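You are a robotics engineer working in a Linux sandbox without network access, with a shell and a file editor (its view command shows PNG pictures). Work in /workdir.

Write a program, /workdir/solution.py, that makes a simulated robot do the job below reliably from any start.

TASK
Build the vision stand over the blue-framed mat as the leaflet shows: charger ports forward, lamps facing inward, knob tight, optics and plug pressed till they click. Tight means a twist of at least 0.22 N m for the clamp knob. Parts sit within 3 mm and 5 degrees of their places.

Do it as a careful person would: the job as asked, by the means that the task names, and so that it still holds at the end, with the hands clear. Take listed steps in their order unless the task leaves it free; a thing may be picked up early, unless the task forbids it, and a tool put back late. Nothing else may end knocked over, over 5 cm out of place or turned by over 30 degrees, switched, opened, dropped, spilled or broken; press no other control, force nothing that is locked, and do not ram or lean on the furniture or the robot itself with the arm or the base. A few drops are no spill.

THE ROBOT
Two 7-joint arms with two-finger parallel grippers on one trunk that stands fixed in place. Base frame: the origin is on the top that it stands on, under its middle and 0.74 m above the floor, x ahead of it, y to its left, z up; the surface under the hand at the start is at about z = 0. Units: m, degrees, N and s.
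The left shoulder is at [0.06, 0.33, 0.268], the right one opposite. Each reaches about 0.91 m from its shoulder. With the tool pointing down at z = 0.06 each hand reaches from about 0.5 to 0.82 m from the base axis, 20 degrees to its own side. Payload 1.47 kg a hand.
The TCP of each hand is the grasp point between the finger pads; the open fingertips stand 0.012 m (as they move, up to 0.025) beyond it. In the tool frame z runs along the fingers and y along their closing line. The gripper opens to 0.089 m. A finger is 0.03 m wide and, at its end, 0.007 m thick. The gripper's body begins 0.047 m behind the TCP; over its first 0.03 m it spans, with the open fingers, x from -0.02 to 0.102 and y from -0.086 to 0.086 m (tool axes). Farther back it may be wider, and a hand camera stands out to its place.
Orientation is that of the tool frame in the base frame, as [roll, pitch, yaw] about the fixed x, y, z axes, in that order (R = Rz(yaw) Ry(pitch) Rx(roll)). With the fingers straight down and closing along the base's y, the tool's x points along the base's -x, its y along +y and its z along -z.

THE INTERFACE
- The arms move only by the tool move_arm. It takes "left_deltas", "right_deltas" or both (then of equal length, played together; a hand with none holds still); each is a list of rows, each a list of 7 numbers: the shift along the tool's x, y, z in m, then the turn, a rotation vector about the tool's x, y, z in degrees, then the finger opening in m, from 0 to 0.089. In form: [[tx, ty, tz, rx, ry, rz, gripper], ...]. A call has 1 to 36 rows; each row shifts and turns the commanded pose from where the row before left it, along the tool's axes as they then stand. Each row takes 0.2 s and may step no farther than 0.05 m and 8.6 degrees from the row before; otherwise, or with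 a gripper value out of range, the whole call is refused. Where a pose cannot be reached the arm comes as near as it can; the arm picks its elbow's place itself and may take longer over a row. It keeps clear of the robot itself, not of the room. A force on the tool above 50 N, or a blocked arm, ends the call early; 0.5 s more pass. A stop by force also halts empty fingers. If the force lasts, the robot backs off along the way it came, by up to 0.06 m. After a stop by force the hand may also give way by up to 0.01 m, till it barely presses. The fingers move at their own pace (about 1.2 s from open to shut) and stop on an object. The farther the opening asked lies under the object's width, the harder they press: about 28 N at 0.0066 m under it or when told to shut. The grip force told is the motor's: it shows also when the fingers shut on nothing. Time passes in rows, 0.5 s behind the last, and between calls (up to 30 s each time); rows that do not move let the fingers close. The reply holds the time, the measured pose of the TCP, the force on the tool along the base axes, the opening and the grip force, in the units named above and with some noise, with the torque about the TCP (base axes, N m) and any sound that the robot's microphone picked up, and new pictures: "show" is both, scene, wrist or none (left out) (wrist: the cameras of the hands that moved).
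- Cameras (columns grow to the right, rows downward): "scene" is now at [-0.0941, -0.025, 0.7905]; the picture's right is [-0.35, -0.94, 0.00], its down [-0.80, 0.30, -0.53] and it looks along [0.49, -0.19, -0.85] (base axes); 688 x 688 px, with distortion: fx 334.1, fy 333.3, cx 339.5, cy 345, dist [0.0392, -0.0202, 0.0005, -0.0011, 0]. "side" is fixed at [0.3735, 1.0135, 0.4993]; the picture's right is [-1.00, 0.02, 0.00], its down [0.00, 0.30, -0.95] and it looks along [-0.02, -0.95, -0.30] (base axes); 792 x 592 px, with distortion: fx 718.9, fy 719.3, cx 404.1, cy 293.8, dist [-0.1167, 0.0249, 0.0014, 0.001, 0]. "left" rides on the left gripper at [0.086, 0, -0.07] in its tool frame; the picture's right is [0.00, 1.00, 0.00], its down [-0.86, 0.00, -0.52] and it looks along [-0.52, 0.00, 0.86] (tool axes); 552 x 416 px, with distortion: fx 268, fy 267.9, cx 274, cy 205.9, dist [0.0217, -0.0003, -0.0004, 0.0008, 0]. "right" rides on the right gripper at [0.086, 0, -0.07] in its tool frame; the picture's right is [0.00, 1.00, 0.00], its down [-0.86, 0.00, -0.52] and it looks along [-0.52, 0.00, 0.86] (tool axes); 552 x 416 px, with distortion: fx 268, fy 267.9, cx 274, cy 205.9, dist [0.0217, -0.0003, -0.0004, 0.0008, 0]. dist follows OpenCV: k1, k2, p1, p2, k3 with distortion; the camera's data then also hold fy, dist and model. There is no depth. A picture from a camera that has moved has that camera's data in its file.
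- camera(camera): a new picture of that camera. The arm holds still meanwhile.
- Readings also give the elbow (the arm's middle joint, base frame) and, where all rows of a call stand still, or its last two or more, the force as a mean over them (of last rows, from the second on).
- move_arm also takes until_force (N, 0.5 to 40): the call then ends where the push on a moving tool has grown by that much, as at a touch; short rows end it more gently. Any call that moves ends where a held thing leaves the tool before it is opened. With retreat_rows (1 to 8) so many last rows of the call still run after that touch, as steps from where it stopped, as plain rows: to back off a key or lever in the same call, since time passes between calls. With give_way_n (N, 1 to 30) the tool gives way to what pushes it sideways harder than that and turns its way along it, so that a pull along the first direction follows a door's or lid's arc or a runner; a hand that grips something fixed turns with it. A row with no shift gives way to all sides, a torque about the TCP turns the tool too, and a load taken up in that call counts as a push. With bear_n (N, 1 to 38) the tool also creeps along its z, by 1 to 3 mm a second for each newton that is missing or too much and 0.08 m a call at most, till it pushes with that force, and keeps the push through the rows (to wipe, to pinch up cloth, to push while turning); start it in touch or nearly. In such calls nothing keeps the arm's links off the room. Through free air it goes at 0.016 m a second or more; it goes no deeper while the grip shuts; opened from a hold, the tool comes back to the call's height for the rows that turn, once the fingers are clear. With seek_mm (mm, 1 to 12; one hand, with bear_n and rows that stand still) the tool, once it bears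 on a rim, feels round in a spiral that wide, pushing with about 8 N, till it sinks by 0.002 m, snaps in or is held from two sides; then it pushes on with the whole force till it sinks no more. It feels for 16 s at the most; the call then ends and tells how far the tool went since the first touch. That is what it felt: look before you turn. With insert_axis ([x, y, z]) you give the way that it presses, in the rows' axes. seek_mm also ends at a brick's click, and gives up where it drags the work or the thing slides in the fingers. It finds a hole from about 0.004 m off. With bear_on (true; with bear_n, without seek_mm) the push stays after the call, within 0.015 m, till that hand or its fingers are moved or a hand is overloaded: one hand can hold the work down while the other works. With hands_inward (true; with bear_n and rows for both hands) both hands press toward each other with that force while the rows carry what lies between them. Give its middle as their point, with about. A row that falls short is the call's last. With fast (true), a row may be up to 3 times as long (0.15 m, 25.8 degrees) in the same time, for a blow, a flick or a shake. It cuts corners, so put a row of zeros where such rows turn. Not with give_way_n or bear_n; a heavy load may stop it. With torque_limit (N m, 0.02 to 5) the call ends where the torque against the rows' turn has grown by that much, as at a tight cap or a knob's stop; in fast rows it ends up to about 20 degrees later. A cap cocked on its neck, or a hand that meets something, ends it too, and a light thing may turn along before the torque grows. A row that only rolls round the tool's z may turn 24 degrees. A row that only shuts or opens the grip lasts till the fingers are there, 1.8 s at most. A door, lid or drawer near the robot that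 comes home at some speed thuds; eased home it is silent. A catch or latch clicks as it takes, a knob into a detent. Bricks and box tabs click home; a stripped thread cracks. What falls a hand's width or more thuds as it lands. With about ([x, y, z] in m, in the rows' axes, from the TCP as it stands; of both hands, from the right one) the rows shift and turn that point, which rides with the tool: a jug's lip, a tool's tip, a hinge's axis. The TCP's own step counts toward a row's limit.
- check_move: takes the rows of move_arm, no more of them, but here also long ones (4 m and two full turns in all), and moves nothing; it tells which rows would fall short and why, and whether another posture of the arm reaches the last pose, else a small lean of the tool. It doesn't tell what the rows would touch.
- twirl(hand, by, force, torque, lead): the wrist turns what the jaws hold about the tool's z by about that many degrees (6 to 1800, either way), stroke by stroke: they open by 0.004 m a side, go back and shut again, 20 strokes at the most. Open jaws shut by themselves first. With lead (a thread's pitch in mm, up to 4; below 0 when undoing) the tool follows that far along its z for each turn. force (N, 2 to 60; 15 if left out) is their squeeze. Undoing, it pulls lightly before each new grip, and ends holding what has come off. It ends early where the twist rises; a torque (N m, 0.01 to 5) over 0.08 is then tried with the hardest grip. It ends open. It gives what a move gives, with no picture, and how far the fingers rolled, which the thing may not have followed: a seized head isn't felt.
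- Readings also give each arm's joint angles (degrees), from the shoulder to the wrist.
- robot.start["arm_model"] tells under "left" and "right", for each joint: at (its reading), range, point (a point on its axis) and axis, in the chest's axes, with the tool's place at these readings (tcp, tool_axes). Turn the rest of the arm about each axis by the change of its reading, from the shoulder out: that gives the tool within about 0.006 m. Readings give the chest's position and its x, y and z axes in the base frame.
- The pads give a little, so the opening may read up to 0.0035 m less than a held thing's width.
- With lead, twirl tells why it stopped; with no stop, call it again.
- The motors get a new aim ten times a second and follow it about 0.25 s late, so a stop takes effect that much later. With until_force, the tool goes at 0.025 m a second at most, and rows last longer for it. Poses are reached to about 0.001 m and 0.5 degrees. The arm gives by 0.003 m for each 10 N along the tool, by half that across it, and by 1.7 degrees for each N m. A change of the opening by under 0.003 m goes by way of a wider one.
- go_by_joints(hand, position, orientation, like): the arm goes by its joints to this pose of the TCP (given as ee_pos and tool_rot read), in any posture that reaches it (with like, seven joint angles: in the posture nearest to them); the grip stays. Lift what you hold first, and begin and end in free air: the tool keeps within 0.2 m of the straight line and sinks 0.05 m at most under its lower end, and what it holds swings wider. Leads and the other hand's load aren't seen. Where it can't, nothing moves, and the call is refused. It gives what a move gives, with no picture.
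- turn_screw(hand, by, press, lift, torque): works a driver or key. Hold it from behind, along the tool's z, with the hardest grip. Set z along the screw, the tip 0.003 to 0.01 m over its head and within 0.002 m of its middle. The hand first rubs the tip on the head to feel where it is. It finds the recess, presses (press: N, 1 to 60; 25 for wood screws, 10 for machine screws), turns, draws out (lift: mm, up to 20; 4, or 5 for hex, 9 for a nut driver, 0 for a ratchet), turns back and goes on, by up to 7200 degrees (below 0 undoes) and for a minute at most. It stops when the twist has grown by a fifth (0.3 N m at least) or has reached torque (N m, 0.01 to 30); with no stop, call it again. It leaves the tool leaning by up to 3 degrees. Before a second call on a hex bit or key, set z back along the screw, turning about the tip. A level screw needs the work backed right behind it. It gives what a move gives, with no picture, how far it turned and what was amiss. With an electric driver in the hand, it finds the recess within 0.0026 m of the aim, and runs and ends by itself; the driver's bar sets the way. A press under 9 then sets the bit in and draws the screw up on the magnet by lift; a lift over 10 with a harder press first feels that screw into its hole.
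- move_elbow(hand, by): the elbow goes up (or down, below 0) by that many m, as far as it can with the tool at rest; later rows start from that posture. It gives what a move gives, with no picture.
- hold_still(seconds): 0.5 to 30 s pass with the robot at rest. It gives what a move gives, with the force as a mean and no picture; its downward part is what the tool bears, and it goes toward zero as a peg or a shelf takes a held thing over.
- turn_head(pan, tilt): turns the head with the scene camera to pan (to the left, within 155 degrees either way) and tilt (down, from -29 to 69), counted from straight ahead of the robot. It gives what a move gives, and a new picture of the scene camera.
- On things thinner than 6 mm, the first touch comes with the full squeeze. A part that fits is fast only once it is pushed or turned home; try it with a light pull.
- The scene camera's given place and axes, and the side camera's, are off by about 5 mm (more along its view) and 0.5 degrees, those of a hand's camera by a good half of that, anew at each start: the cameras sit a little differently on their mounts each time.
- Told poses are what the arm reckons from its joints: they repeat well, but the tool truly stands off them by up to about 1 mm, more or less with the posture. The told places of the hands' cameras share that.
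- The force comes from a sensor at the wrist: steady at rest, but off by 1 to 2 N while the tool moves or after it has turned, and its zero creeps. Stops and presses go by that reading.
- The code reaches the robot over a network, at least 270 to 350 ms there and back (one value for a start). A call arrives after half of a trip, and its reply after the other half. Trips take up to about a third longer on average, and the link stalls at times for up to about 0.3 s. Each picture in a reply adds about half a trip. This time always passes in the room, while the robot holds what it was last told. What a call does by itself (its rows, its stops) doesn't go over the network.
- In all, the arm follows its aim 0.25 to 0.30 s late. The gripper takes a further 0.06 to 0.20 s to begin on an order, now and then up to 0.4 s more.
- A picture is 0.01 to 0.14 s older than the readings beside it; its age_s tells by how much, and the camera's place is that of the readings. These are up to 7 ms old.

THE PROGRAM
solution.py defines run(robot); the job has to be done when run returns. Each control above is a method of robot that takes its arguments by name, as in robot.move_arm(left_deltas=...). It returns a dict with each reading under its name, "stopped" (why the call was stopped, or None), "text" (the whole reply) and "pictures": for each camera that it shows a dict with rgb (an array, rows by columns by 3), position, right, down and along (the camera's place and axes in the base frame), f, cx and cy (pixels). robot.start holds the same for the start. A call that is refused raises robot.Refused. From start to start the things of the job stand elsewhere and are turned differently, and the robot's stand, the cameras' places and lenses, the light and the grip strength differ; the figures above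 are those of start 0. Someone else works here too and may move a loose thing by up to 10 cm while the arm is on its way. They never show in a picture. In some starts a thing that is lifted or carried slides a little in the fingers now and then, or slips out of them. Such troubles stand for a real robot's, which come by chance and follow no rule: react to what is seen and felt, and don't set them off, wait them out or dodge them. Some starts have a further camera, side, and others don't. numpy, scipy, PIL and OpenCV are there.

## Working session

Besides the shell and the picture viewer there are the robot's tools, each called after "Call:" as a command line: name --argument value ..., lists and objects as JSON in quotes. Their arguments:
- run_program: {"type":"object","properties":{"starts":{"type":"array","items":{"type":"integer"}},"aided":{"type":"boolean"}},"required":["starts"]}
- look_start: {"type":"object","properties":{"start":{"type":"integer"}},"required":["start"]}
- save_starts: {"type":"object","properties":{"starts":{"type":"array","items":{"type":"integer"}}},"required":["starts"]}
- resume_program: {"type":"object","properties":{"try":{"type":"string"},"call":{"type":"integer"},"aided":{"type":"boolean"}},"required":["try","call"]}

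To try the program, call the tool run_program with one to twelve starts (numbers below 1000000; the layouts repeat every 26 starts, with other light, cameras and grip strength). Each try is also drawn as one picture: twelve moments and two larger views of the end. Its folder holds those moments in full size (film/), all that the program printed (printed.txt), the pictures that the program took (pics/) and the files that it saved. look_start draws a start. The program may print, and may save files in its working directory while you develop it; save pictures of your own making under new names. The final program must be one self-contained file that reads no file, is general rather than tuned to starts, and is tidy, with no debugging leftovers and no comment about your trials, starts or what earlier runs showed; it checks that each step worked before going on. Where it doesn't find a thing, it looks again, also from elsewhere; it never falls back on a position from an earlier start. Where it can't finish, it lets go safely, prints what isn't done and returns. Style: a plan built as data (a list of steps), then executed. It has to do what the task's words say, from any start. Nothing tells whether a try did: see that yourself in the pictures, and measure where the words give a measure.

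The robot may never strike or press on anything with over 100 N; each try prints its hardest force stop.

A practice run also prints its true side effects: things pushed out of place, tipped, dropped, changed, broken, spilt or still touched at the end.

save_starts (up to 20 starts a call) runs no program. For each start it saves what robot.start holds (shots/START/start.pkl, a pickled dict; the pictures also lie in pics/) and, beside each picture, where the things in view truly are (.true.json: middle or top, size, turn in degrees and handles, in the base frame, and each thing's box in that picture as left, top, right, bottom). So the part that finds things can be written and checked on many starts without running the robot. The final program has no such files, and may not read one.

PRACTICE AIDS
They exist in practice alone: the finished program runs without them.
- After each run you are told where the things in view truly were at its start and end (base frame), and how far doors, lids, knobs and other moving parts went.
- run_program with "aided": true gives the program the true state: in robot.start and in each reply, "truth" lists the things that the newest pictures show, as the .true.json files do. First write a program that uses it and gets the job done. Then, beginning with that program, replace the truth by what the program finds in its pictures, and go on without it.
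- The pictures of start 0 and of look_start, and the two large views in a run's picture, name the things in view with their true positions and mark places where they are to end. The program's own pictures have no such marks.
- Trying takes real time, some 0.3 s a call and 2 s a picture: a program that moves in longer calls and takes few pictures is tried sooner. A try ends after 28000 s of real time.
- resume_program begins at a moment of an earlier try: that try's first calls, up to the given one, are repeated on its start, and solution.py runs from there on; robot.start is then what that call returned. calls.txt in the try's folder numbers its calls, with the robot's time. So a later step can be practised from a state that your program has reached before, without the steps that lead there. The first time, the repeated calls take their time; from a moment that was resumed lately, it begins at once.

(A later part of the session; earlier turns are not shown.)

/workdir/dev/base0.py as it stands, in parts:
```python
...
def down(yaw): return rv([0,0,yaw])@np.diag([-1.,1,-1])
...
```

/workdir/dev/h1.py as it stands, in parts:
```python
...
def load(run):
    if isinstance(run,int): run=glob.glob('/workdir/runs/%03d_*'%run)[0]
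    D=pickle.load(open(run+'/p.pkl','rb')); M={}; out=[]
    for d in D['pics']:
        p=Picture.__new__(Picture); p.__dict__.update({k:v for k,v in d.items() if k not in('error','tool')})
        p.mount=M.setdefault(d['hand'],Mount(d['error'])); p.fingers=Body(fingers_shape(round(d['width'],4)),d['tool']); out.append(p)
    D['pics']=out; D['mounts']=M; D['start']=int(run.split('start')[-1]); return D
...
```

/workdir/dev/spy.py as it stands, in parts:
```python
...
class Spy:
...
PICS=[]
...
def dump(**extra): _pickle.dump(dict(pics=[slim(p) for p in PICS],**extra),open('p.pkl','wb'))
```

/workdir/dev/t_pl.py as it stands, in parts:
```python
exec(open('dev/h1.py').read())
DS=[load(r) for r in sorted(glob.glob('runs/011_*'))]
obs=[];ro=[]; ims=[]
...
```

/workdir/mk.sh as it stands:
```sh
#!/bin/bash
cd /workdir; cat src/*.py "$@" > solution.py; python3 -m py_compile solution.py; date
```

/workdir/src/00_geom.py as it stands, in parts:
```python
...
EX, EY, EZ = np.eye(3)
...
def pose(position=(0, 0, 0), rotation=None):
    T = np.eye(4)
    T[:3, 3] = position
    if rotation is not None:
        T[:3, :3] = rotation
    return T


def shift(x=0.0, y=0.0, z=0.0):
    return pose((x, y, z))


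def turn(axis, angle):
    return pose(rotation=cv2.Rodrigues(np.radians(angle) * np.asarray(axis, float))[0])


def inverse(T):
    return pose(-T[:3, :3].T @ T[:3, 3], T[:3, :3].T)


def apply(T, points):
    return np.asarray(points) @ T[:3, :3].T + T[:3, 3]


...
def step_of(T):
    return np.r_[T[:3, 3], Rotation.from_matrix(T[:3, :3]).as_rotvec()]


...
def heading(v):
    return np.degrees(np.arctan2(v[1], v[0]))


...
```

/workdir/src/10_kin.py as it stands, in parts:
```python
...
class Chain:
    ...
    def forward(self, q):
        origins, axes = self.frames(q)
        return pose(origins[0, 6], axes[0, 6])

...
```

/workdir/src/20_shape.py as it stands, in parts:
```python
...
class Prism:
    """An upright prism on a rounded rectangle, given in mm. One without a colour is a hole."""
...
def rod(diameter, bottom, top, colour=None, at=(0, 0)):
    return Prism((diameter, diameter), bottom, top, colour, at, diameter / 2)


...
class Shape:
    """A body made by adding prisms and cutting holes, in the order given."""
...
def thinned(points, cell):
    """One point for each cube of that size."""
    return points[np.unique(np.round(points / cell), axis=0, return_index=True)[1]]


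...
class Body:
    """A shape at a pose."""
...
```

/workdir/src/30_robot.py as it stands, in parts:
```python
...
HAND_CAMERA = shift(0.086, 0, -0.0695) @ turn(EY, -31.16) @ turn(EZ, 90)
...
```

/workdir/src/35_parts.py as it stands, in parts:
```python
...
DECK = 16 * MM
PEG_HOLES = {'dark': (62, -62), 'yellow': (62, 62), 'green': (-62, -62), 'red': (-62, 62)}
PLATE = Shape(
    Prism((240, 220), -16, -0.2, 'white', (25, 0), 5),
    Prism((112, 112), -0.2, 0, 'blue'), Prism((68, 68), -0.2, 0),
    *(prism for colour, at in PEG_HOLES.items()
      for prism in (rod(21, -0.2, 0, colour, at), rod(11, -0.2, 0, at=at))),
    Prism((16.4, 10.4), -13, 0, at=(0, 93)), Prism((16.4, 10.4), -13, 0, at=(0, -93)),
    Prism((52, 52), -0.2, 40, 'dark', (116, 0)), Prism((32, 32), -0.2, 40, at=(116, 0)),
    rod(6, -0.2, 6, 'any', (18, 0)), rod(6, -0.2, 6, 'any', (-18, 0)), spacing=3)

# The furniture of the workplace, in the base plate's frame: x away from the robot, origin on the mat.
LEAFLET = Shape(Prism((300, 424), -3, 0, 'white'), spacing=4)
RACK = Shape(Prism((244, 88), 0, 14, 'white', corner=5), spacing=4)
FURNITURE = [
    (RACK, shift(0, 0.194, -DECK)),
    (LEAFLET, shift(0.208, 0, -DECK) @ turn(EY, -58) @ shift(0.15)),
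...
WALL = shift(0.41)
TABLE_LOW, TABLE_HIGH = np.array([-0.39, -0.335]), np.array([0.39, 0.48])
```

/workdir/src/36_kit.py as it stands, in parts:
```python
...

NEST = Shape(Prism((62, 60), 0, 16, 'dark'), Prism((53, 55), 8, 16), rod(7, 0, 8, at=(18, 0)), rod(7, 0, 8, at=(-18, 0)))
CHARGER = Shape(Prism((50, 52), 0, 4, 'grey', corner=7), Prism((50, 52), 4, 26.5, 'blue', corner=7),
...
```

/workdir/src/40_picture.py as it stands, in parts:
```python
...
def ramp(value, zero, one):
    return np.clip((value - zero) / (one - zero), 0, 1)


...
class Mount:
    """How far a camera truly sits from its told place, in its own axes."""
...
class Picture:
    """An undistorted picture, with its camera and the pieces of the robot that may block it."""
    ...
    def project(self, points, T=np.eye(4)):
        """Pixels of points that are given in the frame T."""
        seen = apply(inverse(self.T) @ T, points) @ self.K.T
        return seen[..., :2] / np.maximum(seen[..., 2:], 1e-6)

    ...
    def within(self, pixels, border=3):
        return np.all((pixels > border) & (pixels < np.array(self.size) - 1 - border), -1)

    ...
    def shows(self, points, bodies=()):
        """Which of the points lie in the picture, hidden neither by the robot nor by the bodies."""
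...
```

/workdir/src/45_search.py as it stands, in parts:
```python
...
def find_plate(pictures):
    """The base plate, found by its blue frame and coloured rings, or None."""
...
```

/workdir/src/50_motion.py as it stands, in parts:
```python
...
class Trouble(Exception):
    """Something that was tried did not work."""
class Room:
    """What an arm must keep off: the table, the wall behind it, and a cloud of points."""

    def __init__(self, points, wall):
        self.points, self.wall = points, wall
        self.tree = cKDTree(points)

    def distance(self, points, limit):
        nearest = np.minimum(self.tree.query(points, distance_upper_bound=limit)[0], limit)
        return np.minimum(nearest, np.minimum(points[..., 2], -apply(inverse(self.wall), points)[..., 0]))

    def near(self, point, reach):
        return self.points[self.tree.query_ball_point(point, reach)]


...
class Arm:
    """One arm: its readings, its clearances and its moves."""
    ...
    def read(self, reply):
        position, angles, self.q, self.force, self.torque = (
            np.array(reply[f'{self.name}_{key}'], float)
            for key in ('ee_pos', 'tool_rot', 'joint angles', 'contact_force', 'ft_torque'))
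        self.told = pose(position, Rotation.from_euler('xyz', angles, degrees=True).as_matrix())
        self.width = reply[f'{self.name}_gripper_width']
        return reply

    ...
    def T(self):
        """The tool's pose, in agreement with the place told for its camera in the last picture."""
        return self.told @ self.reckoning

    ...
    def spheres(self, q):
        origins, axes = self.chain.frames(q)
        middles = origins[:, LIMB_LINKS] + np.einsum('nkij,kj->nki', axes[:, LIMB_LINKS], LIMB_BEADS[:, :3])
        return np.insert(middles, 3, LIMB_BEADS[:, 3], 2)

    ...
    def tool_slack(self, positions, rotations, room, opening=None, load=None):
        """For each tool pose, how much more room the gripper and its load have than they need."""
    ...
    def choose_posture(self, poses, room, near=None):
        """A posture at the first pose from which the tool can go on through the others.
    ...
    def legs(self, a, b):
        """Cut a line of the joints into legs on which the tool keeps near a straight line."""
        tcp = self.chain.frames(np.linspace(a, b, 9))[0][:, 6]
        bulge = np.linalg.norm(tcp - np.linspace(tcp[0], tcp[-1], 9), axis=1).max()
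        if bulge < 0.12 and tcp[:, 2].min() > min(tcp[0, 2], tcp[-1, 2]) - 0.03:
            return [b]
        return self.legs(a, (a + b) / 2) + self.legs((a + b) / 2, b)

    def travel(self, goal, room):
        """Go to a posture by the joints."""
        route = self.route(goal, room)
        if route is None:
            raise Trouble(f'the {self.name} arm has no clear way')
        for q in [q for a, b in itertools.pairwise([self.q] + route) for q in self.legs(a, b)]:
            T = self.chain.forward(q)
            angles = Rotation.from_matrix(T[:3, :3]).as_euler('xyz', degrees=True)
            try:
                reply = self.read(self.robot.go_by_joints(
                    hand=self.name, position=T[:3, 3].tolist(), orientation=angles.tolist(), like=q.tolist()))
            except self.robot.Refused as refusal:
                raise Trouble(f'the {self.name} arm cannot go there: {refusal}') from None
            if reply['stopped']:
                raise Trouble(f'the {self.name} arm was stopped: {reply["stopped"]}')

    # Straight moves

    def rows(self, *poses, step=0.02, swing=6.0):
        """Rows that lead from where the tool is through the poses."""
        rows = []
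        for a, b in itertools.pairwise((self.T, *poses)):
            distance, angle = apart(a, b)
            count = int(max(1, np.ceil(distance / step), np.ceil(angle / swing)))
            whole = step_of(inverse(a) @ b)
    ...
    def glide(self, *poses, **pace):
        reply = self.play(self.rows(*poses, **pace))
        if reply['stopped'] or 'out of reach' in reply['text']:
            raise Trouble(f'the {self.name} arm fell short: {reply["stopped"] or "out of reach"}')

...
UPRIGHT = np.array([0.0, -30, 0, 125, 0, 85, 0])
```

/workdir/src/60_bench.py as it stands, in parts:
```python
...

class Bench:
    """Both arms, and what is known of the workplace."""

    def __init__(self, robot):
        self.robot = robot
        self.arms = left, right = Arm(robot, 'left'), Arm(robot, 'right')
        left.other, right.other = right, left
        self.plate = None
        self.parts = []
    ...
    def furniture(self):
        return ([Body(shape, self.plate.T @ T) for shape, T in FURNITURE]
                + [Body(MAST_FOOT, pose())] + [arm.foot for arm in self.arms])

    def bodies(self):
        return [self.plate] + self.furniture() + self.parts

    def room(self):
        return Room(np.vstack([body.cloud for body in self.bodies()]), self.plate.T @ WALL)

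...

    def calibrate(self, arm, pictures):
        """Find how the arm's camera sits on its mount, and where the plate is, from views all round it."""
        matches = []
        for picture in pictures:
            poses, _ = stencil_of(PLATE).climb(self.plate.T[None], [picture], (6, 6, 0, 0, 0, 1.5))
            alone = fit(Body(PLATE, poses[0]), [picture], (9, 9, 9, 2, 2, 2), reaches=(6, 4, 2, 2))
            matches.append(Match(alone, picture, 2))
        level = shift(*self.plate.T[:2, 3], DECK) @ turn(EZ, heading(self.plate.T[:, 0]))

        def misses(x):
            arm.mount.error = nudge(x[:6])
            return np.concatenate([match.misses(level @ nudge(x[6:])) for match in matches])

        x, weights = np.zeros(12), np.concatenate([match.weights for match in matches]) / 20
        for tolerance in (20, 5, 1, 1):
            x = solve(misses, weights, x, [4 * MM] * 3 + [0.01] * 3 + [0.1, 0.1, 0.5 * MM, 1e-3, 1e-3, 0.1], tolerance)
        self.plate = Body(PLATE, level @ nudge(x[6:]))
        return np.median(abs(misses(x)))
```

View /workdir/pics/a.png

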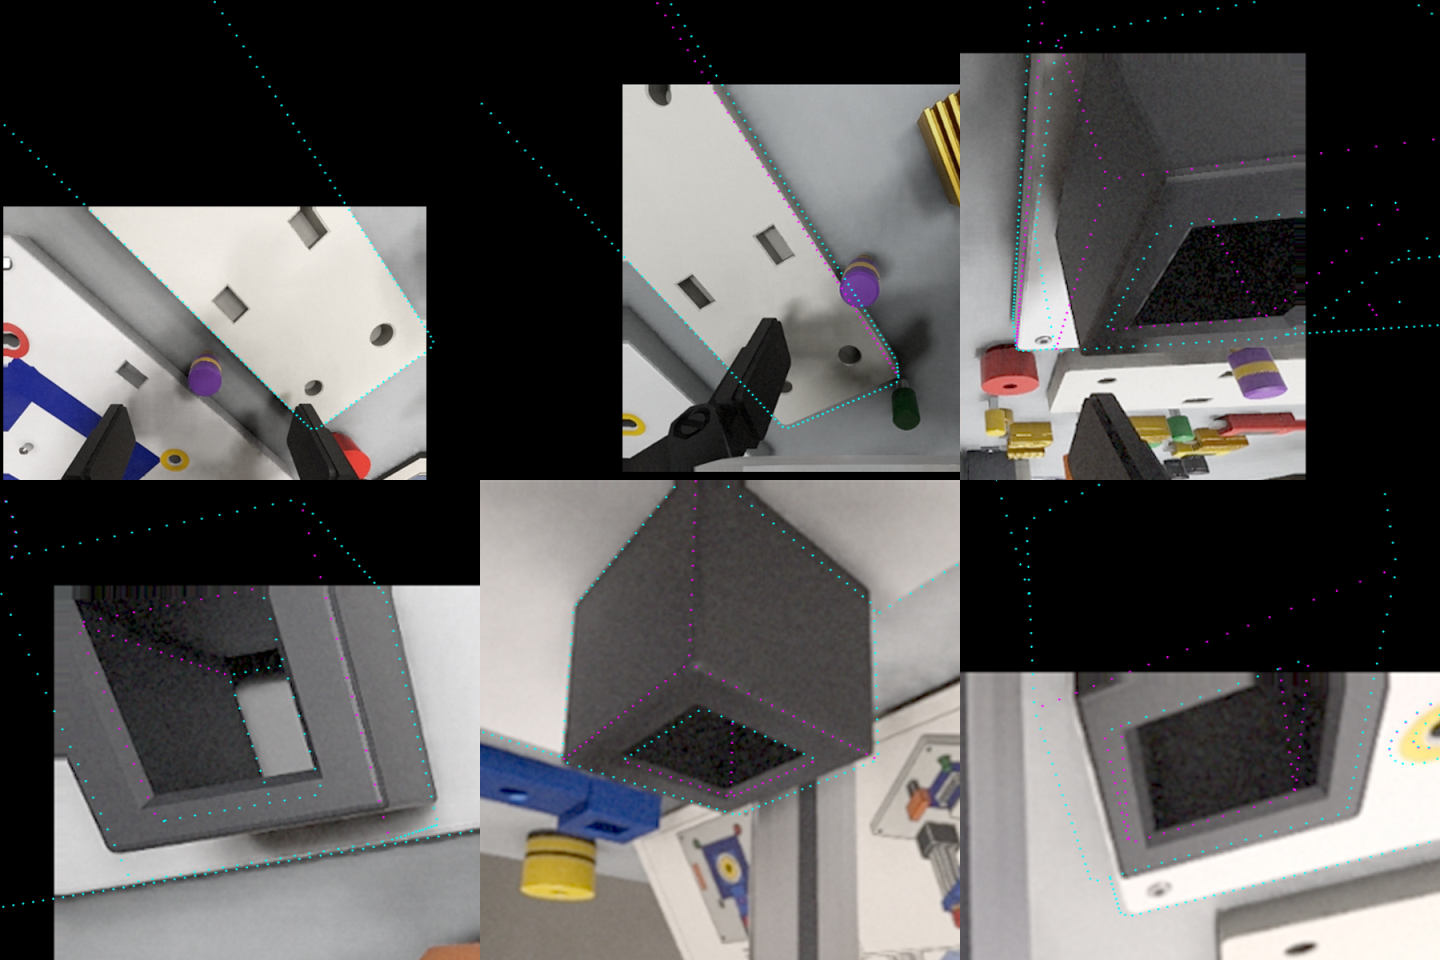

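```bash
cd /workdir && python3 - <<'E'
p='src/35_parts.py'; s=open(p).read()
a=s.index('PLATE = Shape('); b=s.index('# The furniture')
s=s[:a]+'''PLATE = Shape(
    Prism((239.6, 219.6), -16, -0.5, 'white', (25, 0), 5),
    Prism((112, 112), -0.2, 0, 'blue'), Prism((68, 68), -0.2, 0),
    *(rod(20.8, -0.2, 0, colour, at) for colour, at in PEG_HOLES.items()),
    Prism((16.8, 10.8), -13, -0.5, at=(0, 93)), Prism((16.8, 10.8), -13, -0.5, at=(0, -93)),
    Prism((47.6, 53.6), -0.5, 41.5, 'dark', (113, 0)), Prism((32, 32), -0.5, 41.5, at=(113, 0)),
    rod(6, -0.5, 4.5, 'any', (18, 0)), rod(6, -0.5, 4.5, 'any', (-18, 0)), spacing=3)

'''+s[b:]
s=s.replace("Prism((244, 88), 0, 14","Prism((240, 88), 0, 14").replace("shift(0, 0.194, -DECK)","shift(-0.004, 0.19, -DECK)")
open(p,'w').write(s)
p='src/36_kit.py'; s=open(p).read()
a=s.index('BOOM ='); b=s.index('COLLAR')
s=s[:a]+'''BOOM = Shape(Prism((65.4, 65.4), 0, 11.2, 'blue', (-113, 0)), Prism((61, 39.2), 0, 11.2, 'blue', (-50, 0)),
             Prism((39.4, 39.4), 0, 18.2, 'blue'), rod(51.6, 0, 11.2, at=(-113, 0)), rod(12.4, 0, 11.2, at=(-48, 0)),
             Prism((21.8, 21.8), 0, 18.2))
'''+s[b:]
s=s.replace("rod(7, 0, 8, at=(18, 0)), rod(7, 0, 8,","rod(7.6, 0, 8, at=(18, 0)), rod(7.6, 0, 8,")
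open(p,'w').write(s)
E
cat >> dev/h1.py <<'E'
def recal(D,quiet=True):
    B=Bench.__new__(Bench); D['plates']={}
    for h,m in D['mounts'].items():
        B.plate=Body(PLATE,D['plate']); a=Arm.__new__(Arm); a.mount=m; e=step_of(m.error)
        r=B.calibrate(a,[p for p in D['pics'] if p.hand==h and p.tag=='cal']); D['plates'][h]=B.plate.T
        if not quiet: print(D['start'],h,round(r,2),(step_of(m.error)-e)*1e3,B.plate.T[:3,3]*1e3)
    return D
E
sed -i 's/DS=\[load(r) for/DS=[recal(load(r)) for/' dev/t_meas.py; sed -i 's/DS=\[load(r) for/DS=[recal(load(r),False) for/' dev/t_pl.py; python3 dev/t_pl.py; python3 dev/t_meas.py peg nest arm  column lens
```

```text
10 right 0.24 [-0.08  0.12  0.71  0.53  0.25 -0.19] [ 334.   -105.69   16.13]
10 left 0.22 [-0.05  0.26  0.62  0.89  0.05  0.36] [ 334.48 -104.58   16.05]
11 right 0.2 [ 0.02  0.13  0.73  0.49  0.01 -0.09] [ 334.83 -106.26   15.77]
11 left 0.2 [ 0.14  0.19  0.64  0.64 -0.42  0.08] [ 333.63 -104.72   15.96]
16 right 0.27 [-0.38  0.16  0.75  0.69  1.08  0.65] [ 336.13 -305.29   15.75]
16 left 0.18 [-0.2  -0.01  0.78  0.18  0.61  0.53] [ 335.3  -305.5    15.95]
3 right 0.21 [ 0.03  0.09  0.74  0.43  0.02 -0.37] [336.27 -54.16  15.78]
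3 left 0.21 [ 0.13  0.11  0.68  0.4  -0.42  0.19] [335.08 -55.1   15.91]
8 right 0.28 [ 0.31  1.08  0.67  3.16 -0.77 -0.33] [284.9  -55.92  16.14]
8 left 0.18 [ 0.14  0.4   0.6   1.28 -0.43  0.3 ] [285.67 -55.53  15.87]
13 [ -4.98 191.06 -16.  ] -0.0653451577468113 -0.12918734275084998 0.7610079256514793
12 [ -7.14 191.61 -16.  ] -0.14497331342219416 -0.34550501775578035 0.6476849994335084
9 [ -4.6  190.35 -16.  ] -0.24948261966303037 0.17712635747468433 0.7680204107771675
10 [ -5.15 189.84 -16.  ] -0.11923906878418467 0.003286064967135717 0.7485505123438649
10 [ -4.55 190.17 -16.  ] 0.24097257478438108 0.14650682009818544 0.745012391813869
res 0.230 -> 0.129  bias 0.05
   white sx 239.6>239.56 sy 219.6>219.55 x 25>24.99 z0 -16>-16.02 z1 -0.5>-0.70
   blue sx 112>112.11 sy 112>112.10
   None sx 68>68.32 sy 68>68.32
   dark sx 20.8>20.66 x 62>62.25 y -62>-62.25
   yellow sx 20.8>21.03 x 62>62.15 y 62>62.07
   green sx 20.8>20.72 x -62>-62.15 y -62>-62.24
   red sx 20.8>20.65 x -62>-62.13 y 62>62.10
   None sx 16.8>17.14 sy 10.8>11.25 y 93>93.23 z0 -13>-14.76 z1 -0.5>-0.68
   None sx 16.8>17.30 sy 10.8>11.38 y -93>-93.11 z0 -13>-13.78 z1 -0.5>-0.57
   dark sx 47.6>47.73 sy 53.6>53.68 x 113>113.30 z0 -0.5>-0.02 z1 41.5>41.17
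   None sx 32>33.69 sy 32>34.08 x 113>112.90 z0 -0.5>-3.92 z1 41.5>41.79
   any sx 6>5.98 x 18>18.14 z0 -0.5>-0.07 z1 4.5>4.14
   any sx 6>6.09 x -18>-18.02 z0 -0.5>0.07 z1 4.5>4.06
res 0.544 -> 0.223  bias 0.23
   white sx 240>239.95 sy 88>87.80 z0 0>0.27 z1 14>13.95
corner peg 0.70/0.74 0.59/0.66 0.86/0.45 0.76/0.51 0.64/0.47
res 0.750 -> 0.302  bias 0.38
   grey sx 8>7.93 z0 0>0.90
   red sx 16>15.83 z0 12>12.33 z1 29.5>29.39
part nest 0.64/0.00 0.75/0.46 0.70/0.30 0.71/0.00
res 0.649 -> 0.258  bias 0.22
   dark sx 62>61.77 sy 60>59.84 z0 0>0.45 z1 16>15.96
   None sx 53>52.89 sy 55>54.77 z0 8>7.91 z1 16>16.33
   None sx 7.6>8.19 x 18>17.96 z0 0>-1.36 z1 8>8.25
   None sx 7.6>8.37 x -18>-18.01 z1 8>8.26
column 0.70/0.88 0.68/0.82 0.78/0.81 0.76/0.68
res 0.534 -> 0.238  bias 0.23
   grey sx 30>30.23 sy 30>30.26 z0 0>0.46 z1 129.5>129.81
   dark sx 30.2>30.22 sy 6>6.09 z0 2>2.03 z1 128>128.61
   dark sx 6>6.14 sy 30.2>30.49 z0 2>2.13 z1 128>128.72
   grey sx 20>20.12 sy 20>20.06 z0 129.5>129.73 z1 146.5>146.29
   grey sx 7.6>7.32 z0 146.5>147.10 z1 168.5>168.38
camera arm 0.80/0.75 0.68/0.57 0.80/0.61 0.72/0.63 0.68/0.68
res 0.682 -> 0.374  bias 1.95
   blue sx 65.4>65.10 sy 65.4>65.17 x -113>-113.15 z0 0>0.20 z1 11.2>11.11
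   blue sy 39.2>38.98 x -50>-50.11 z0 0>0.34 z1 11.2>11.14
   blue sx 39.4>39.79 sy 39.4>39.10 z0 0>0.25 z1 18.2>18.14
   None sx 51.6>51.82 x -113>-113.07 z0 0>0.57 z1 11.2>11.10
   None sx 12.4>12.52 x -48>-47.95 z0 0>1.28 z1 11.2>12.02
   None sx 21.8>22.24 sy 21.8>22.21 z0 0>0.82 z1 18.2>19.05
lens 0.79/0.72 0.63/0.87 0.79/0.67
res 0.594 -> 0.289  bias 0.48
   dark sx 30>29.95 z0 0>0.55
   grey sx 30>30.04 z0 12>12.53
   dark sx 30>30.06 z0 14.5>14.96
   dark sx 36>35.86 z0 22>22.03 z1 36>36.09
   grey sx 25>24.81 z0 36>36.06 z1 41.7>41.87
```

```bash
cd /workdir && for f in runs/011_*/log.txt; do grep go_by $f | grep -B1 REFUSED | sed 's/F \[.*dq/dq/'; done; cat runs/011_*/log.txt | grep -o 'dq[0-9]*' | sed 's/dq//' | sort -n | uniq -c | tr '\n' ';' | tr -s ' '; grep -h 'dq[2-9][0-9]\|dq1[0-9][0-9]' runs/011_*/log.txt | sed 's/F \[.*dq/dq/'; python3 -c "
import pickle;d=pickle.load(open('shots/3/start.pkl','rb'));print(d['arm_model']['left']['range'])"; grep -h move_arm runs/011_start3/log.txt | head -3
```

```text
  #135 go_by_joints l  t 333.9 p [245.6 247.6 143.7] dq3 q[  96   -4  -34  148  -31   92 -111]
  #136 go_by_joints l  REFUSED [ 87.26  38.05 -10.78 100.2  -35.41  30.51 -94.5 ] it found no way there; nothing moved
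  #35 go_by_joints r  t 89.6 p [477.1  57.4 308. ] dq3 q[ 51   4   7 113 -62  58 -32]
  #36 go_by_joints r  REFUSED [  44.61   49.65   46.51   93.67  -36.92   65.83 -157.5 ] it found no way there; nothing moved
--
  #148 go_by_joints l  t 346.0 p [ 255.4 -288.7   49.6] dq5 q[  45   79   75   52  -68   95 -158]
  #150 go_by_joints l  REFUSED [  28.45   27.84   68.97   77.19  -65.89  105.99 -155.84] it found no way there; nothing moved
  #22 go_by_joints l  t 60.0 p [ 384.2 -280.1  184.1] dq3 q[ 80  40 -29  75  32  59  11]
  #23 go_by_joints l  REFUSED [  74.01   50.12  -13.32   46.34   15.45   87.69 -122.5 ] it found no way there; nothing moved
--
  #83 go_by_joints l  t 195.7 p [ 201.1 -417.8  108.2] dq3 q[ 36  73  60  71 -13  35 136]
  #84 go_by_joints l  REFUSED [ 50.81  88.69  74.35  46.79 -48.71  50.95 129.5 ] it found no way there; nothing moved
  #55 go_by_joints r  t 132.0 p [448.1 124.5 453.5] dq1 q[  35   16   37   74  -50   86 -146]
  #56 go_by_joints r  REFUSED [  36.28   49.61   51.7    89.14  -37.59   72.72 -157.5 ] it found no way there; nothing moved
--
  #112 go_by_joints l  t 265.5 p [ 150.2 -165.1  152.7] dq1 q[ 56  11  11 122  48  54  64]
  #113 go_by_joints l  REFUSED [  64.29   34.21   16.56  101.16   -6.91   56.64 -157.5 ] it found no way there; nothing moved
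--
  #137 go_by_joints l  t 322.9 p [-605.1  194.5  274.2] dq1 q[ 166   22   -3   90   32   46 -123]
  #138 go_by_joints l  REFUSED [ 167.      8.14  -42.6   102.05   -3.73   58.7  -129.88] it found no way there; nothing moved
  #138 go_by_joints l  t 325.6 p [-418.8  195.9  640.5] dq1 q[ 156  -19   -5   95   43   60 -122]
  #139 go_by_joints l  REFUSED [ 146.27  -61.04   -5.45  102.22   53.78   72.27 -121.05] it found no way there; nothing moved
  #39 go_by_joints r  t 95.5 p [286.9  78.8 131.2] dq4 q[ 73  17   3 114 -36  69   6]
  #40 go_by_joints r  REFUSED [ 86.14  37.05 -16.11  79.84   6.04  74.89 157.89] it found no way there; nothing moved
 107 0; 225 1; 126 2; 75 3; 57 4; 17 5; 17 6; 8 7; 3 8; 4 9; 1 10; 1 12; 2 14; 1 15; 1 16; 1 17; 1 18; 1 20; 1 24; 1 67; 1 96;  #60 go_by_joints l  t 145.0 p [356.6 160.9 112.6] dq20 q[-11   1  28 137  24  64 -63]
  #101 go_by_joints l  t 234.3 p [147.3 -67.2 169.9] dq24 q[ 97   0 -18 125  -4  66 165]
  #87 go_by_joints l  t 211.9 p [554.5  40.6 366.1] dq67 q[-63  75 100 136   1  -5 112]
  #139 go_by_joints l  t 330.7 p [-64.2 394.3 828. ] dq96 q[  41  -47  -14  106  148  145 -103]
[[-175.0, 175.0], [-116.0, 118.0], [-175.0, 175.0], [-3.0, 181.0], [-175.0, 175.0], [-95.0, 178.0], [-175.0, 175.0]]
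  #4 move_arm r 1r {'show': 'wrist'} t 13.8 p [298.6 -27.  209.7] F [0.1 0.1 0.1] M [0. 0. 0.] w 88.9 0.2 
  #7 move_arm r 1r {'show': 'wrist'} t 19.9 p [ 258.6 -133.5  181.5] F [ 0.3 -0.6 -0.4] M [0.1  0.03 0.02] w 88.9 0.0 
  #10 move_arm r 1r {'show': 'wrist'} t 26.5 p [365.6 -95.4 209.7] F [-0.6 -0.1  0.1] M [ 0.01 -0.12  0.01] w 88.9 0.0 
```

```bash
cd /workdir && python3 - <<'E'
p='src/35_parts.py'; s=open(p).read()
s=s.replace("Prism((32, 32), -0.5, 41.5, at=(113, 0)),","Prism((31, 31), -0.5, 40, at=(113, 0)),\n    Prism((34, 34), 39.5, 41.5, at=(113, 0)),").replace("Prism((16.8, 10.8)","Prism((17.2, 11.2)").replace("shift(-0.004, 0.19,","shift(-0.005, 0.19,")
open(p,'w').write(s)
p='src/36_kit.py'; s=open(p).read()
s=s.replace("rod(7.6, 0, 8,","rod(8.2, 0, 8,").replace("129.5","129.7")
open(p,'w').write(s)
p='src/50_motion.py'; s=open(p).read()
a=s.index('    def travel('); b=s.index('    # Straight moves')
s=s[:a]+'''    def swing(self, q):
        """Go to a posture by the joints or, if that is refused, along the tool's path."""
        T = self.chain.forward(q)
        angles = Rotation.from_matrix(T[:3, :3]).as_euler('xyz', degrees=True)
        try:
            reply = self.read(self.robot.go_by_joints(
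                hand=self.name, position=T[:3, 3].tolist(), orientation=angles.tolist(), like=q.tolist()))
        except self.robot.Refused:
            line = np.linspace(self.q, q, 2 + int(abs(q - self.q).max() / 12))
            return self.glide(*map(self.chain.forward, line[1:]), step=0.04, swing=8.0)
        if reply['stopped']:
            raise Trouble(f'the {self.name} arm was stopped: {reply["stopped"]}')

    def travel(self, goal, room):
        """Go to a posture by a clear route, which is planned anew where the arm has strayed from it."""
        for _ in range(4):
            route = self.route(goal, room)
            if route is None:
                break
            for q in [q for a, b in itertools.pairwise([self.q] + route) for q in self.legs(a, b)][:-1]:
                self.swing(q)
                if abs(self.spheres(q) - self.spheres(self.q)).max() > 0.03:
                    break
            else:
                return self.swing(goal)
        raise Trouble(f'the {self.name} arm has no clear way')

'''+s[b:]
s=s.replace('''    """What an arm must keep off: the table, the wall behind it, and a cloud of points."""

    def __init__(self, points, wall):
        self.points, self.wall = points, wall
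''','''    """What an arm must keep off: all below a floor, the wall behind the table, and a cloud of points."""

    def __init__(self, points, wall, floor):
        self.points, self.wall, self.floor = points, wall, floor
''').replace('''        return np.minimum(nearest, np.minimum(points[..., 2], -apply(inverse(self.wall), points)[..., 0]))
''','''        return np.min([nearest, points[..., 2] - self.floor, -apply(inverse(self.wall), points)[..., 0]], 0)
''')
open(p,'w').write(s)

p='src/60_bench.py'; s=open(p).read()
a=s.index('    def room('); b=s.index('    def calibrate(')
s=s[:a]+'''    def room(self, floor=0.175):
        return Room(np.vstack([body.cloud for body in self.bodies()]), self.plate.T @ WALL, floor)

    def park(self, arm):
        goal = UPRIGHT + [-115, 0, 0, 0, 0, 0, arm.q[6]]
        if abs(arm.q - goal).max() > 10:
            arm.travel(goal, self.room())

    def look(self, arm, eyes):
        """A picture from the first of these camera poses that the arm takes with ease, or None."""
        self.park(arm.other)
        room = self.room()
        for eye in eyes:
            T = eye @ inverse(HAND_CAMERA)
            if arm.tool_slack(T[:3, 3], T[:3, :3], room) < 0:
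                continue
            posture = arm.choose_posture([T], room)
            if posture and posture[1] < 1.5 and arm.route(posture[0], room):
                arm.travel(posture[0], room)
                return arm.picture()
        return None

    def table_points(self):
        """A grid over the part of the table where loose things can be."""
        grid = np.mgrid[TABLE_LOW[0]:TABLE_HIGH[0]:0.02, TABLE_LOW[1]:TABLE_HIGH[1]:0.02, 0:1].reshape(3, -1).T
        points = apply(self.plate.T, grid[(grid[:, 0] < 0.21) | (abs(grid[:, 1]) > 0.21)])
        return points[np.all([body.distance(points) > 0 for body in self.furniture()], 0)]

    def explore(self, pictures, points, interest):
        """Take the picture that adds most to what the pictures show of the points."""
        for picture in pictures:
            near = ramp(np.linalg.norm(points - picture.eye, axis=1), 0.55, 0.35)
            framed = picture.within(picture.project(points))
            interest = interest * (1 - near * (0.25 * framed + 0.4 * picture.shows(points, self.furniture())))
        targets = thinned(points[interest > 0.3 * interest.max()], 0.1)
        eyes = [eye for target in targets for eye in views(target, 0.33, range(0, 360, 45), (15, 35))]

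        def gain(eye):
            x, y, z = apply(inverse(eye), points).T
            framed = (abs(x) < 0.95 * z) & (y > -0.7 * z) & (y < 0.3 * z)
            fresh = min(np.linalg.norm(eye[:3, 3] - picture.eye) for picture in pictures)
            return interest @ (framed * ramp(np.sqrt(x * x + y * y + z * z), 0.55, 0.35)) * ramp(fresh, 0, 0.15)

        gains = [gain(eye) for eye in eyes]
        for index in np.argsort(gains)[::-1]:
            reach = {arm: np.hypot(*(eyes[index][:2, 3] - arm.chain.shoulder[:2])) for arm in self.arms}
            arm = min(self.arms, key=lambda arm: abs(reach[arm] - 0.42))
            if 0.15 < reach[arm] < 0.7 and (picture := self.look(arm, [eyes[index]])):
                picture.extra = gains[index]
                return picture
        raise Trouble('no view of the table can be reached')

'''+s[b:]
s=s.replace('class Bench:','''def views(target, distance, azimuths, slants):
    """Camera poses that look at the target toward these azimuths, slanted so far from straight down."""
    return [pose(target) @ turn(EZ, azimuth + 90) @ turn(EX, 180 - slant) @ shift(z=-distance)
            for slant in slants for azimuth in azimuths]


class Bench:''')
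open(p,'w').write(s)
E
cat > dev/e10.py <<'E'
def run(robot):
    robot=Spy(robot); B=Bench(robot)
    B.plate=find_plate([Picture(robot.start['pictures'][c],Mount()) for c in ('scene','left','right')])
    plates={}; TR=[]
    try:
      for arm in B.arms[::-1]:
        c=B.plate.T[:3,3]; a=heading(c-arm.chain.shoulder); ps=[]
        for da,sl in ((-80,25),(0,42),(80,25),(170,15)):
            p=B.look(arm,views(c,0.32,a+da+np.array([0,-20,20,-40,40]),[sl,sl+10,sl-10]))
            if p: p.tag='cal'; ps.append(p); TR.append(robot.truth)
        r=B.calibrate(arm,ps); plates[arm.name]=B.plate.T
        print(arm.name,len(ps),round(r,2),end=' ')
      P=B.table_points(); L=apply(inverse(B.plate.T),P)
      for k in range(10):
        p=B.explore(PICS,P,ramp(L[:,1],0.48,0.36)*ramp(L[:,0],-0.4,-0.3)); p.tag='sur'; TR.append(robot.truth); print(p.hand[0],round(p.extra),end=' ')
    finally:
        dump(plate=B.plate.T,plates=plates,truth=TR); print(round(_time.time()-robot.t0),round(robot.inside),_time.strftime('%X'))
E
./mk.sh dev/spy.py dev/e10.py
```

```text
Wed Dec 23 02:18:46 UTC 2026
```

Call:
run_program --starts '[0,1,2,4]' --aided true

```text
start 0: the program crashed; ended at 64 s after 22 calls; force stops 0; side effects: none; picture: runs/012_start0/film.png
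truly, at the start (base frame, m): corner peg middle [0.483, -0.05, 0.008], turned -5.0 degrees; corner peg middle [0.107, -0.099, 0.015], turned 7.0 degrees; corner peg middle [0.494, -0.174, 0.015], turned 38.0 degrees; corner peg middle [0.124, -0.24, 0.015], turned 175.0 degrees; side lamp middle [0.161, 0.027, 0.032], turned -69.0 degrees; side lamp middle [0.189, -0.263, 0.032], turned 74.0 degrees; part nest middle [0.313, -0.375, 0.008], turned 85.0 degrees; demo charger middle [0.264, -0.462, 0.015], turned -38.0 degrees; column middle [0.508, -0.463, 0.085], turned -66.0 degrees; camera arm middle [0.444, -0.38, 0.01], turned -90.0 degrees; clamp collar middle [0.502, -0.004, 0.005], turned -19.0 degrees; clamp knob middle [0.427, 0.069, 0.011], turned 0.0 degrees; ring light middle [0.417, -0.49, 0.014], turned -71.0 degrees; lens middle [0.136, -0.399, 0.021], turned -124.0 degrees; camera middle [0.196, -0.126, 0.019], turned 54.0 degrees; radio plug middle [0.581, 0.073, 0.018], turned -50.0 degrees
truly, at the end (base frame, m): corner peg middle [0.483, -0.05, 0.008], turned -5.0 degrees; corner peg middle [0.107, -0.099, 0.015], turned 7.0 degrees; corner peg middle [0.494, -0.174, 0.015], turned 38.0 degrees; corner peg middle [0.124, -0.24, 0.015], turned 175.0 degrees; side lamp middle [0.161, 0.027, 0.032], turned -69.0 degrees; side lamp middle [0.189, -0.263, 0.032], turned 74.0 degrees; part nest middle [0.313, -0.375, 0.008], turned 85.0 degrees; demo charger middle [0.264, -0.462, 0.015], turned -38.0 degrees; column middle [0.508, -0.463, 0.085], turned -66.0 degrees; camera arm middle [0.444, -0.38, 0.01], turned -90.0 degrees; clamp collar middle [0.502, -0.004, 0.005], turned -19.0 degrees; clamp knob middle [0.427, 0.069, 0.011], turned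 0.0 degrees; ring light middle [0.417, -0.49, 0.014], turned -71.0 degrees; lens middle [0.136, -0.399, 0.021], turned -124.0 degrees; camera middle [0.196, -0.126, 0.019], turned 54.0 degrees; radio plug middle [0.581, 0.073, 0.018], turned -50.0 degrees
right 4 0.16 45 37 02:19:44
Traceback (most recent call last):
  File "solution.py", line 986, in swing
    reply = self.read(self.robot.go_by_joints(
                      ~~~~~~~~~~~~~~~~~~~~~~~^
  File "solution.py", line 1156, in call
    try: o=getattr(s._r,name)(**kw)
           ~~~~~~~~~~~~~~~~~~^^^^^^
Refused: it found no way there; nothing moved

During handling of the above exception, another exception occurred:

Traceback (most recent call last):
  File "solution.py", line 1184, in run
    p=B.look(arm,views(c,0.32,a+da+np.array([0,-20,20,-40,40]),[sl,sl+10,sl-10]))
  File "solution.py", line 1089, in look
    arm.travel(posture[0], room)
    ~~~~~~~~~~^^^^^^^^^^^^^^^^^^
  File "solution.py", line 1005, in travel
    return self.swing(goal)
           ~~~~~~~~~~^^^^^^
  File "solution.py", line 990, in swing
    return self.glide(*map(self.chain.forward, line[1:]), step=0.04, swing=8.0)
           ~~~~~~~~~~^^^^^^^^^^^^^^^^^^^^^^^^^^^^^^^^^^^^^^^^^^^^^^^^^^^^^^^^^^
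  File "solution.py", line 1035, in glide
    raise Trouble(f'the {self.name} arm fell short: {reply["stopped"] or "out of reach"}')
<run_path>.Trouble: the left arm fell short: out of reach

start 1: the program crashed; ended at 110 s after 39 calls; force stops 0; side effects: none; picture: runs/012_start1/film.png
truly, at the start (base frame, m): corner peg middle [0.165, -0.06, 0.015], turned -1.0 degrees; corner peg middle [0.225, 0.207, 0.015], turned -110.0 degrees; corner peg middle [0.335, 0.077, 0.015], turned 151.0 degrees; corner peg middle [0.399, -0.18, 0.008], turned 24.0 degrees; side lamp middle [0.292, 0.199, 0.032], turned 157.0 degrees; side lamp middle [0.298, 0.109, 0.036], turned -90.0 degrees; part nest middle [0.098, 0.02, 0.008], turned 172.0 degrees; demo charger middle [0.065, -0.217, 0.015], turned -63.0 degrees; column middle [0.204, -0.212, 0.085], turned -108.0 degrees; camera arm middle [0.394, -0.23, 0.01], turned -90.0 degrees; clamp collar middle [0.444, 0.15, 0.005], turned -129.0 degrees; clamp knob middle [0.354, 0.208, 0.011], turned 3.0 degrees; ring light middle [0.095, -0.106, 0.014], turned 138.0 degrees; lens middle [0.301, -0.32, 0.021], turned -29.0 degrees; camera middle [0.191, -0.305, 0.019], turned -142.0 degrees; radio plug middle [0.104, 0.193, 0.018], turned -41.0 degrees
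truly, at the end (base frame, m): corner peg middle [0.165, -0.06, 0.015], turned -1.0 degrees; corner peg middle [0.225, 0.207, 0.015], turned -110.0 degrees; corner peg middle [0.335, 0.077, 0.015], turned 151.0 degrees; corner peg middle [0.399, -0.18, 0.008], turned 24.0 degrees; side lamp middle [0.292, 0.199, 0.032], turned 157.0 degrees; side lamp middle [0.298, 0.109, 0.036], turned -90.0 degrees; part nest middle [0.098, 0.02, 0.008], turned 172.0 degrees; demo charger middle [0.065, -0.217, 0.015], turned -63.0 degrees; column middle [0.204, -0.212, 0.085], turned -108.0 degrees; camera arm middle [0.394, -0.23, 0.01], turned -90.0 degrees; clamp collar middle [0.444, 0.15, 0.005], turned -129.0 degrees; clamp knob middle [0.354, 0.208, 0.011], turned 3.0 degrees; ring light middle [0.095, -0.106, 0.014], turned 138.0 degrees; lens middle [0.301, -0.32, 0.021], turned -29.0 degrees; camera middle [0.191, -0.305, 0.019], turned -142.0 degrees; radio plug middle [0.104, 0.193, 0.018], turned -41.0 degrees
right 4 0.19 left 4 0.19 l 180 r 93 88 63 02:20:30
Traceback (most recent call last):
  File "solution.py", line 986, in swing
    reply = self.read(self.robot.go_by_joints(
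                      ~~~~~~~~~~~~~~~~~~~~~~~^
  File "solution.py", line 1156, in call
    try: o=getattr(s._r,name)(**kw)
           ~~~~~~~~~~~~~~~~~~^^^^^^
Refused: it found no way there; nothing moved

During handling of the above exception, another exception occurred:

Traceback (most recent call last):
  File "solution.py", line 1190, in run
    p=B.explore(PICS,P,ramp(L[:,1],0.48,0.36)*ramp(L[:,0],-0.4,-0.3)); p.tag='sur'; TR.append(robot.truth); print(p.hand[0],round(p.extra),end=' ')
  File "solution.py", line 1118, in explore
    if 0.15 < reach[arm] < 0.7 and (picture := self.look(arm, [eyes[index]])):
                                               ~~~~~~~~~^^^^^^^^^^^^^^^^^^^^
  File "solution.py", line 1089, in look
    arm.travel(posture[0], room)
    ~~~~~~~~~~^^^^^^^^^^^^^^^^^^
  File "solution.py", line 1001, in travel
    self.swing(q)
    ~~~~~~~~~~^^^
  File "solution.py", line 990, in swing
    return self.glide(*map(self.chain.forward, line[1:]), step=0.04, swing=8.0)
           ~~~~~~~~~~^^^^^^^^^^^^^^^^^^^^^^^^^^^^^^^^^^^^^^^^^^^^^^^^^^^^^^^^^^
  File "solution.py", line 1035, in glide
    raise Trouble(f'the {self.name} arm fell short: {reply["stopped"] or "out of reach"}')
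<run_path>.Trouble: the right arm fell short: out of reach

start 2: the program ran to its end; ended at 197 s after 77 calls; force stops 0; side effects: none; picture: runs/012_start2/film.png
truly, at the start (base frame, m): corner peg middle [0.412, -0.174, 0.008], turned 168.0 degrees; corner peg middle [0.33, -0.058, 0.015], turned -147.0 degrees; corner peg middle [0.214, -0.362, 0.008], turned 87.0 degrees; corner peg middle [0.121, -0.133, 0.015], turned -63.0 degrees; side lamp middle [0.497, -0.144, 0.032], turned -27.0 degrees; side lamp middle [0.191, -0.191, 0.032], turned -79.0 degrees; part nest middle [0.076, -0.552, 0.008], turned 120.0 degrees; demo charger middle [0.222, -0.488, 0.015], turned -71.0 degrees; column middle [0.41, -0.594, 0.085], turned 91.0 degrees; camera arm middle [0.444, -0.48, 0.01], turned -90.0 degrees; clamp collar middle [0.466, -0.051, 0.005], turned -126.0 degrees; clamp knob middle [0.535, -0.018, 0.011], turned 79.0 degrees; ring light middle [0.614, -0.579, 0.014], turned 170.0 degrees; lens middle [0.316, -0.553, 0.021], turned -72.0 degrees; camera middle [0.11, -0.42, 0.019], turned 88.0 degrees; radio plug middle [0.177, -0.319, 0.018], turned 9.0 degrees
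truly, at the end (base frame, m): corner peg middle [0.412, -0.174, 0.008], turned 168.0 degrees; corner peg middle [0.33, -0.058, 0.015], turned -147.0 degrees; corner peg middle [0.214, -0.362, 0.008], turned 87.0 degrees; corner peg middle [0.121, -0.133, 0.015], turned -63.0 degrees; side lamp middle [0.497, -0.144, 0.032], turned -27.0 degrees; side lamp middle [0.191, -0.191, 0.032], turned -79.0 degrees; part nest middle [0.076, -0.552, 0.008], turned 120.0 degrees; demo charger middle [0.222, -0.488, 0.015], turned -71.0 degrees; column middle [0.41, -0.594, 0.085], turned 91.0 degrees; camera arm middle [0.444, -0.48, 0.01], turned -90.0 degrees; clamp collar middle [0.466, -0.051, 0.005], turned -126.0 degrees; clamp knob middle [0.535, -0.018, 0.011], turned 79.0 degrees; ring light middle [0.614, -0.579, 0.014], turned 170.0 degrees; lens middle [0.316, -0.553, 0.021], turned -72.0 degrees; camera middle [0.11, -0.42, 0.019], turned 88.0 degrees; radio plug middle [0.177, -0.319, 0.018], turned 9.0 degrees
right 4 0.23 left 4 0.18 r 181 r 100 r 95 r 82 r 67 l 37 r 35 r 28 l 24 l 16 133 116 02:21:15

start 4: the program crashed; ended at 64 s after 22 calls; force stops 0; side effects: none; picture: runs/012_start4/film.png
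truly, at the start (base frame, m): corner peg middle [0.213, -0.196, 0.015], turned 137.0 degrees; corner peg middle [0.219, 0.067, 0.008], turned -178.0 degrees; corner peg middle [0.47, 0.034, 0.015], turned -61.0 degrees; corner peg middle [0.427, 0.047, 0.015], turned -142.0 degrees; side lamp middle [0.135, -0.109, 0.032], turned -158.0 degrees; side lamp middle [0.495, -0.05, 0.032], turned 19.0 degrees; part nest middle [0.204, -0.38, 0.008], turned -124.0 degrees; demo charger middle [0.057, -0.463, 0.015], turned 124.0 degrees; column middle [0.319, -0.403, 0.085], turned -26.0 degrees; camera arm middle [0.432, -0.445, 0.01], turned -16.0 degrees; clamp collar middle [0.499, -0.245, 0.005], turned 12.0 degrees; clamp knob middle [0.265, 0.057, 0.011], turned -158.0 degrees; ring light middle [0.185, -0.255, 0.014], turned -177.0 degrees; lens middle [0.613, -0.481, 0.021], turned 122.0 degrees; camera middle [0.212, -0.116, 0.019], turned 76.0 degrees; radio plug middle [0.193, 0.139, 0.018], turned -5.0 degrees
truly, at the end (base frame, m): corner peg middle [0.213, -0.196, 0.015], turned 137.0 degrees; corner peg middle [0.219, 0.067, 0.008], turned -178.0 degrees; corner peg middle [0.47, 0.034, 0.015], turned -61.0 degrees; corner peg middle [0.427, 0.047, 0.015], turned -142.0 degrees; side lamp middle [0.135, -0.109, 0.032], turned -158.0 degrees; side lamp middle [0.495, -0.05, 0.032], turned 19.0 degrees; part nest middle [0.204, -0.38, 0.008], turned -124.0 degrees; demo charger middle [0.057, -0.463, 0.015], turned 124.0 degrees; column middle [0.319, -0.403, 0.085], turned -26.0 degrees; camera arm middle [0.432, -0.445, 0.01], turned -16.0 degrees; clamp collar middle [0.499, -0.245, 0.005], turned 12.0 degrees; clamp knob middle [0.265, 0.057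, 0.011], turned -158.0 degrees; ring light middle [0.185, -0.255, 0.014], turned -177.0 degrees; lens middle [0.613, -0.481, 0.021], turned 122.0 degrees; camera middle [0.212, -0.116, 0.019], turned 76.0 degrees; radio plug middle [0.193, 0.139, 0.018], turned -5.0 degrees
right 4 0.2 47 40 02:19:47
Traceback (most recent call last):
  File "solution.py", line 986, in swing
    reply = self.read(self.robot.go_by_joints(
                      ~~~~~~~~~~~~~~~~~~~~~~~^
  File "solution.py", line 1156, in call
    try: o=getattr(s._r,name)(**kw)
           ~~~~~~~~~~~~~~~~~~^^^^^^
Refused: it found no way there; nothing moved

During handling of the above exception, another exception occurred:

Traceback (most recent call last):
  File "solution.py", line 1184, in run
    p=B.look(arm,views(c,0.32,a+da+np.array([0,-20,20,-40,40]),[sl,sl+10,sl-10]))
  File "solution.py", line 1089, in look
    arm.travel(posture[0], room)
    ~~~~~~~~~~^^^^^^^^^^^^^^^^^^
  File "solution.py", line 1005, in travel
    return self.swing(goal)
           ~~~~~~~~~~^^^^^^
  File "solution.py", line 990, in swing
    return self.glide(*map(self.chain.forward, line[1:]), step=0.04, swing=8.0)
           ~~~~~~~~~~^^^^^^^^^^^^^^^^^^^^^^^^^^^^^^^^^^^^^^^^^^^^^^^^^^^^^^^^^^
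  File "solution.py", line 1035, in glide
    raise Trouble(f'the {self.name} arm fell short: {reply["stopped"] or "out of reach"}')
<run_path>.Trouble: the left arm fell short: out of reach
```

```bash
cd /workdir && for f in runs/012_*/log.txt; do grep -v "show\|pic" $f | grep -B1 -A1 REFUSED | sed 's/F \[.*w 8/w 8/'; done; cat runs/012_start0/calls.txt | tail -3 | cut -c1-400
```

```text
  #20 go_by_joints l  t 61.8 p [ 280.9 -222.6  327.7] w 88.8 0.1  dq3 q[ 70  26  -7  66   9  89 -99]
  #21 go_by_joints l  REFUSED [  73.48   25.55   -9.75   83.34   10.78   72.62 -101.5 ] it found no way there; nothing moved
  #21 move_arm l 4r  t 63.7 p [ 280.4 -225.   286.8] w 88.8 0.1  left hand out of reach, approached as far as the arm can: row 2 (row 2: the arm would meet the other arm; short by 0.009 m and 0.0 degrees)
  #27 go_by_joints r  t 77.0 p [-294.1 -539.2  482.6] w 88.8 0.0  dq0 q[ -22   12 -103  101  -55  105  112]
  #28 go_by_joints r  REFUSED [-43.52  60.66 -85.99 148.36 -38.38 102.11 167.  ] it found no way there; nothing moved
  #28 move_arm r 11r  t 80.4 p [-149.2 -338.6  357.8] w 88.8 0.0 
--
  #30 go_by_joints r  t 85.6 p [ 155.8 -181.3  468. ] w 88.8 0.0  dq2 q[-168   26 -106  124  -47  142  117]
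  #31 go_by_joints r  REFUSED [-143.51  -38.62  -89.23  103.59  -50.56   91.57  136.5 ] it found no way there; nothing moved
  #31 move_arm r 18r  t 91.1 p [-22.4 151.5 244.2] w 88.8 0.0 
  #33 go_by_joints r  t 102.8 p [208.2 -73.5 290.6] w 88.8 0.0  dq1 q[-151   -1 -109  129  -47  116  125]
  #34 go_by_joints r  REFUSED [-167.     10.94 -106.39  151.29  -65.79  155.89  128.72] it found no way there; nothing moved
  #34 move_arm r 12r  t 106.3 p [ 186.6 -215.6  465.5] w 88.8 0.1 
  #35 go_by_joints r  REFUSED [-134.94   84.31  -95.9   173.    -35.18  109.59  167.  ] it found no way there; nothing moved
  #35 move_arm r 14r  t 109.7 p [ 127.8 -298.3  422.1] w 88.8 0.1  right hand out of reach, approached as far as the arm can: row 11 (row 11: the arm would meet the robot's body; short by 0.009 m and 7.0 degrees)
  #20 go_by_joints l  t 62.1 p [ 279.3 -220.8  327.8] w 88.7 0.1  dq3 q[ 71  26  -7  66   9  89 -99]
  #21 go_by_joints l  REFUSED [  73.59   25.13   -9.81   83.93   10.75   72.44 -101.5 ] it found no way there; nothing moved
  #21 move_arm l 4r  t 63.8 p [ 281.6 -224.6  285.7] w 88.7 0.0  left hand out of reach, approached as far as the arm can: row 2 (row 2: the arm would meet the other arm; short by 0.008 m and 0.0 degrees)
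19 54.2 s move_arm
20 61.8 s go_by_joints
21 63.7 s move_arm
```

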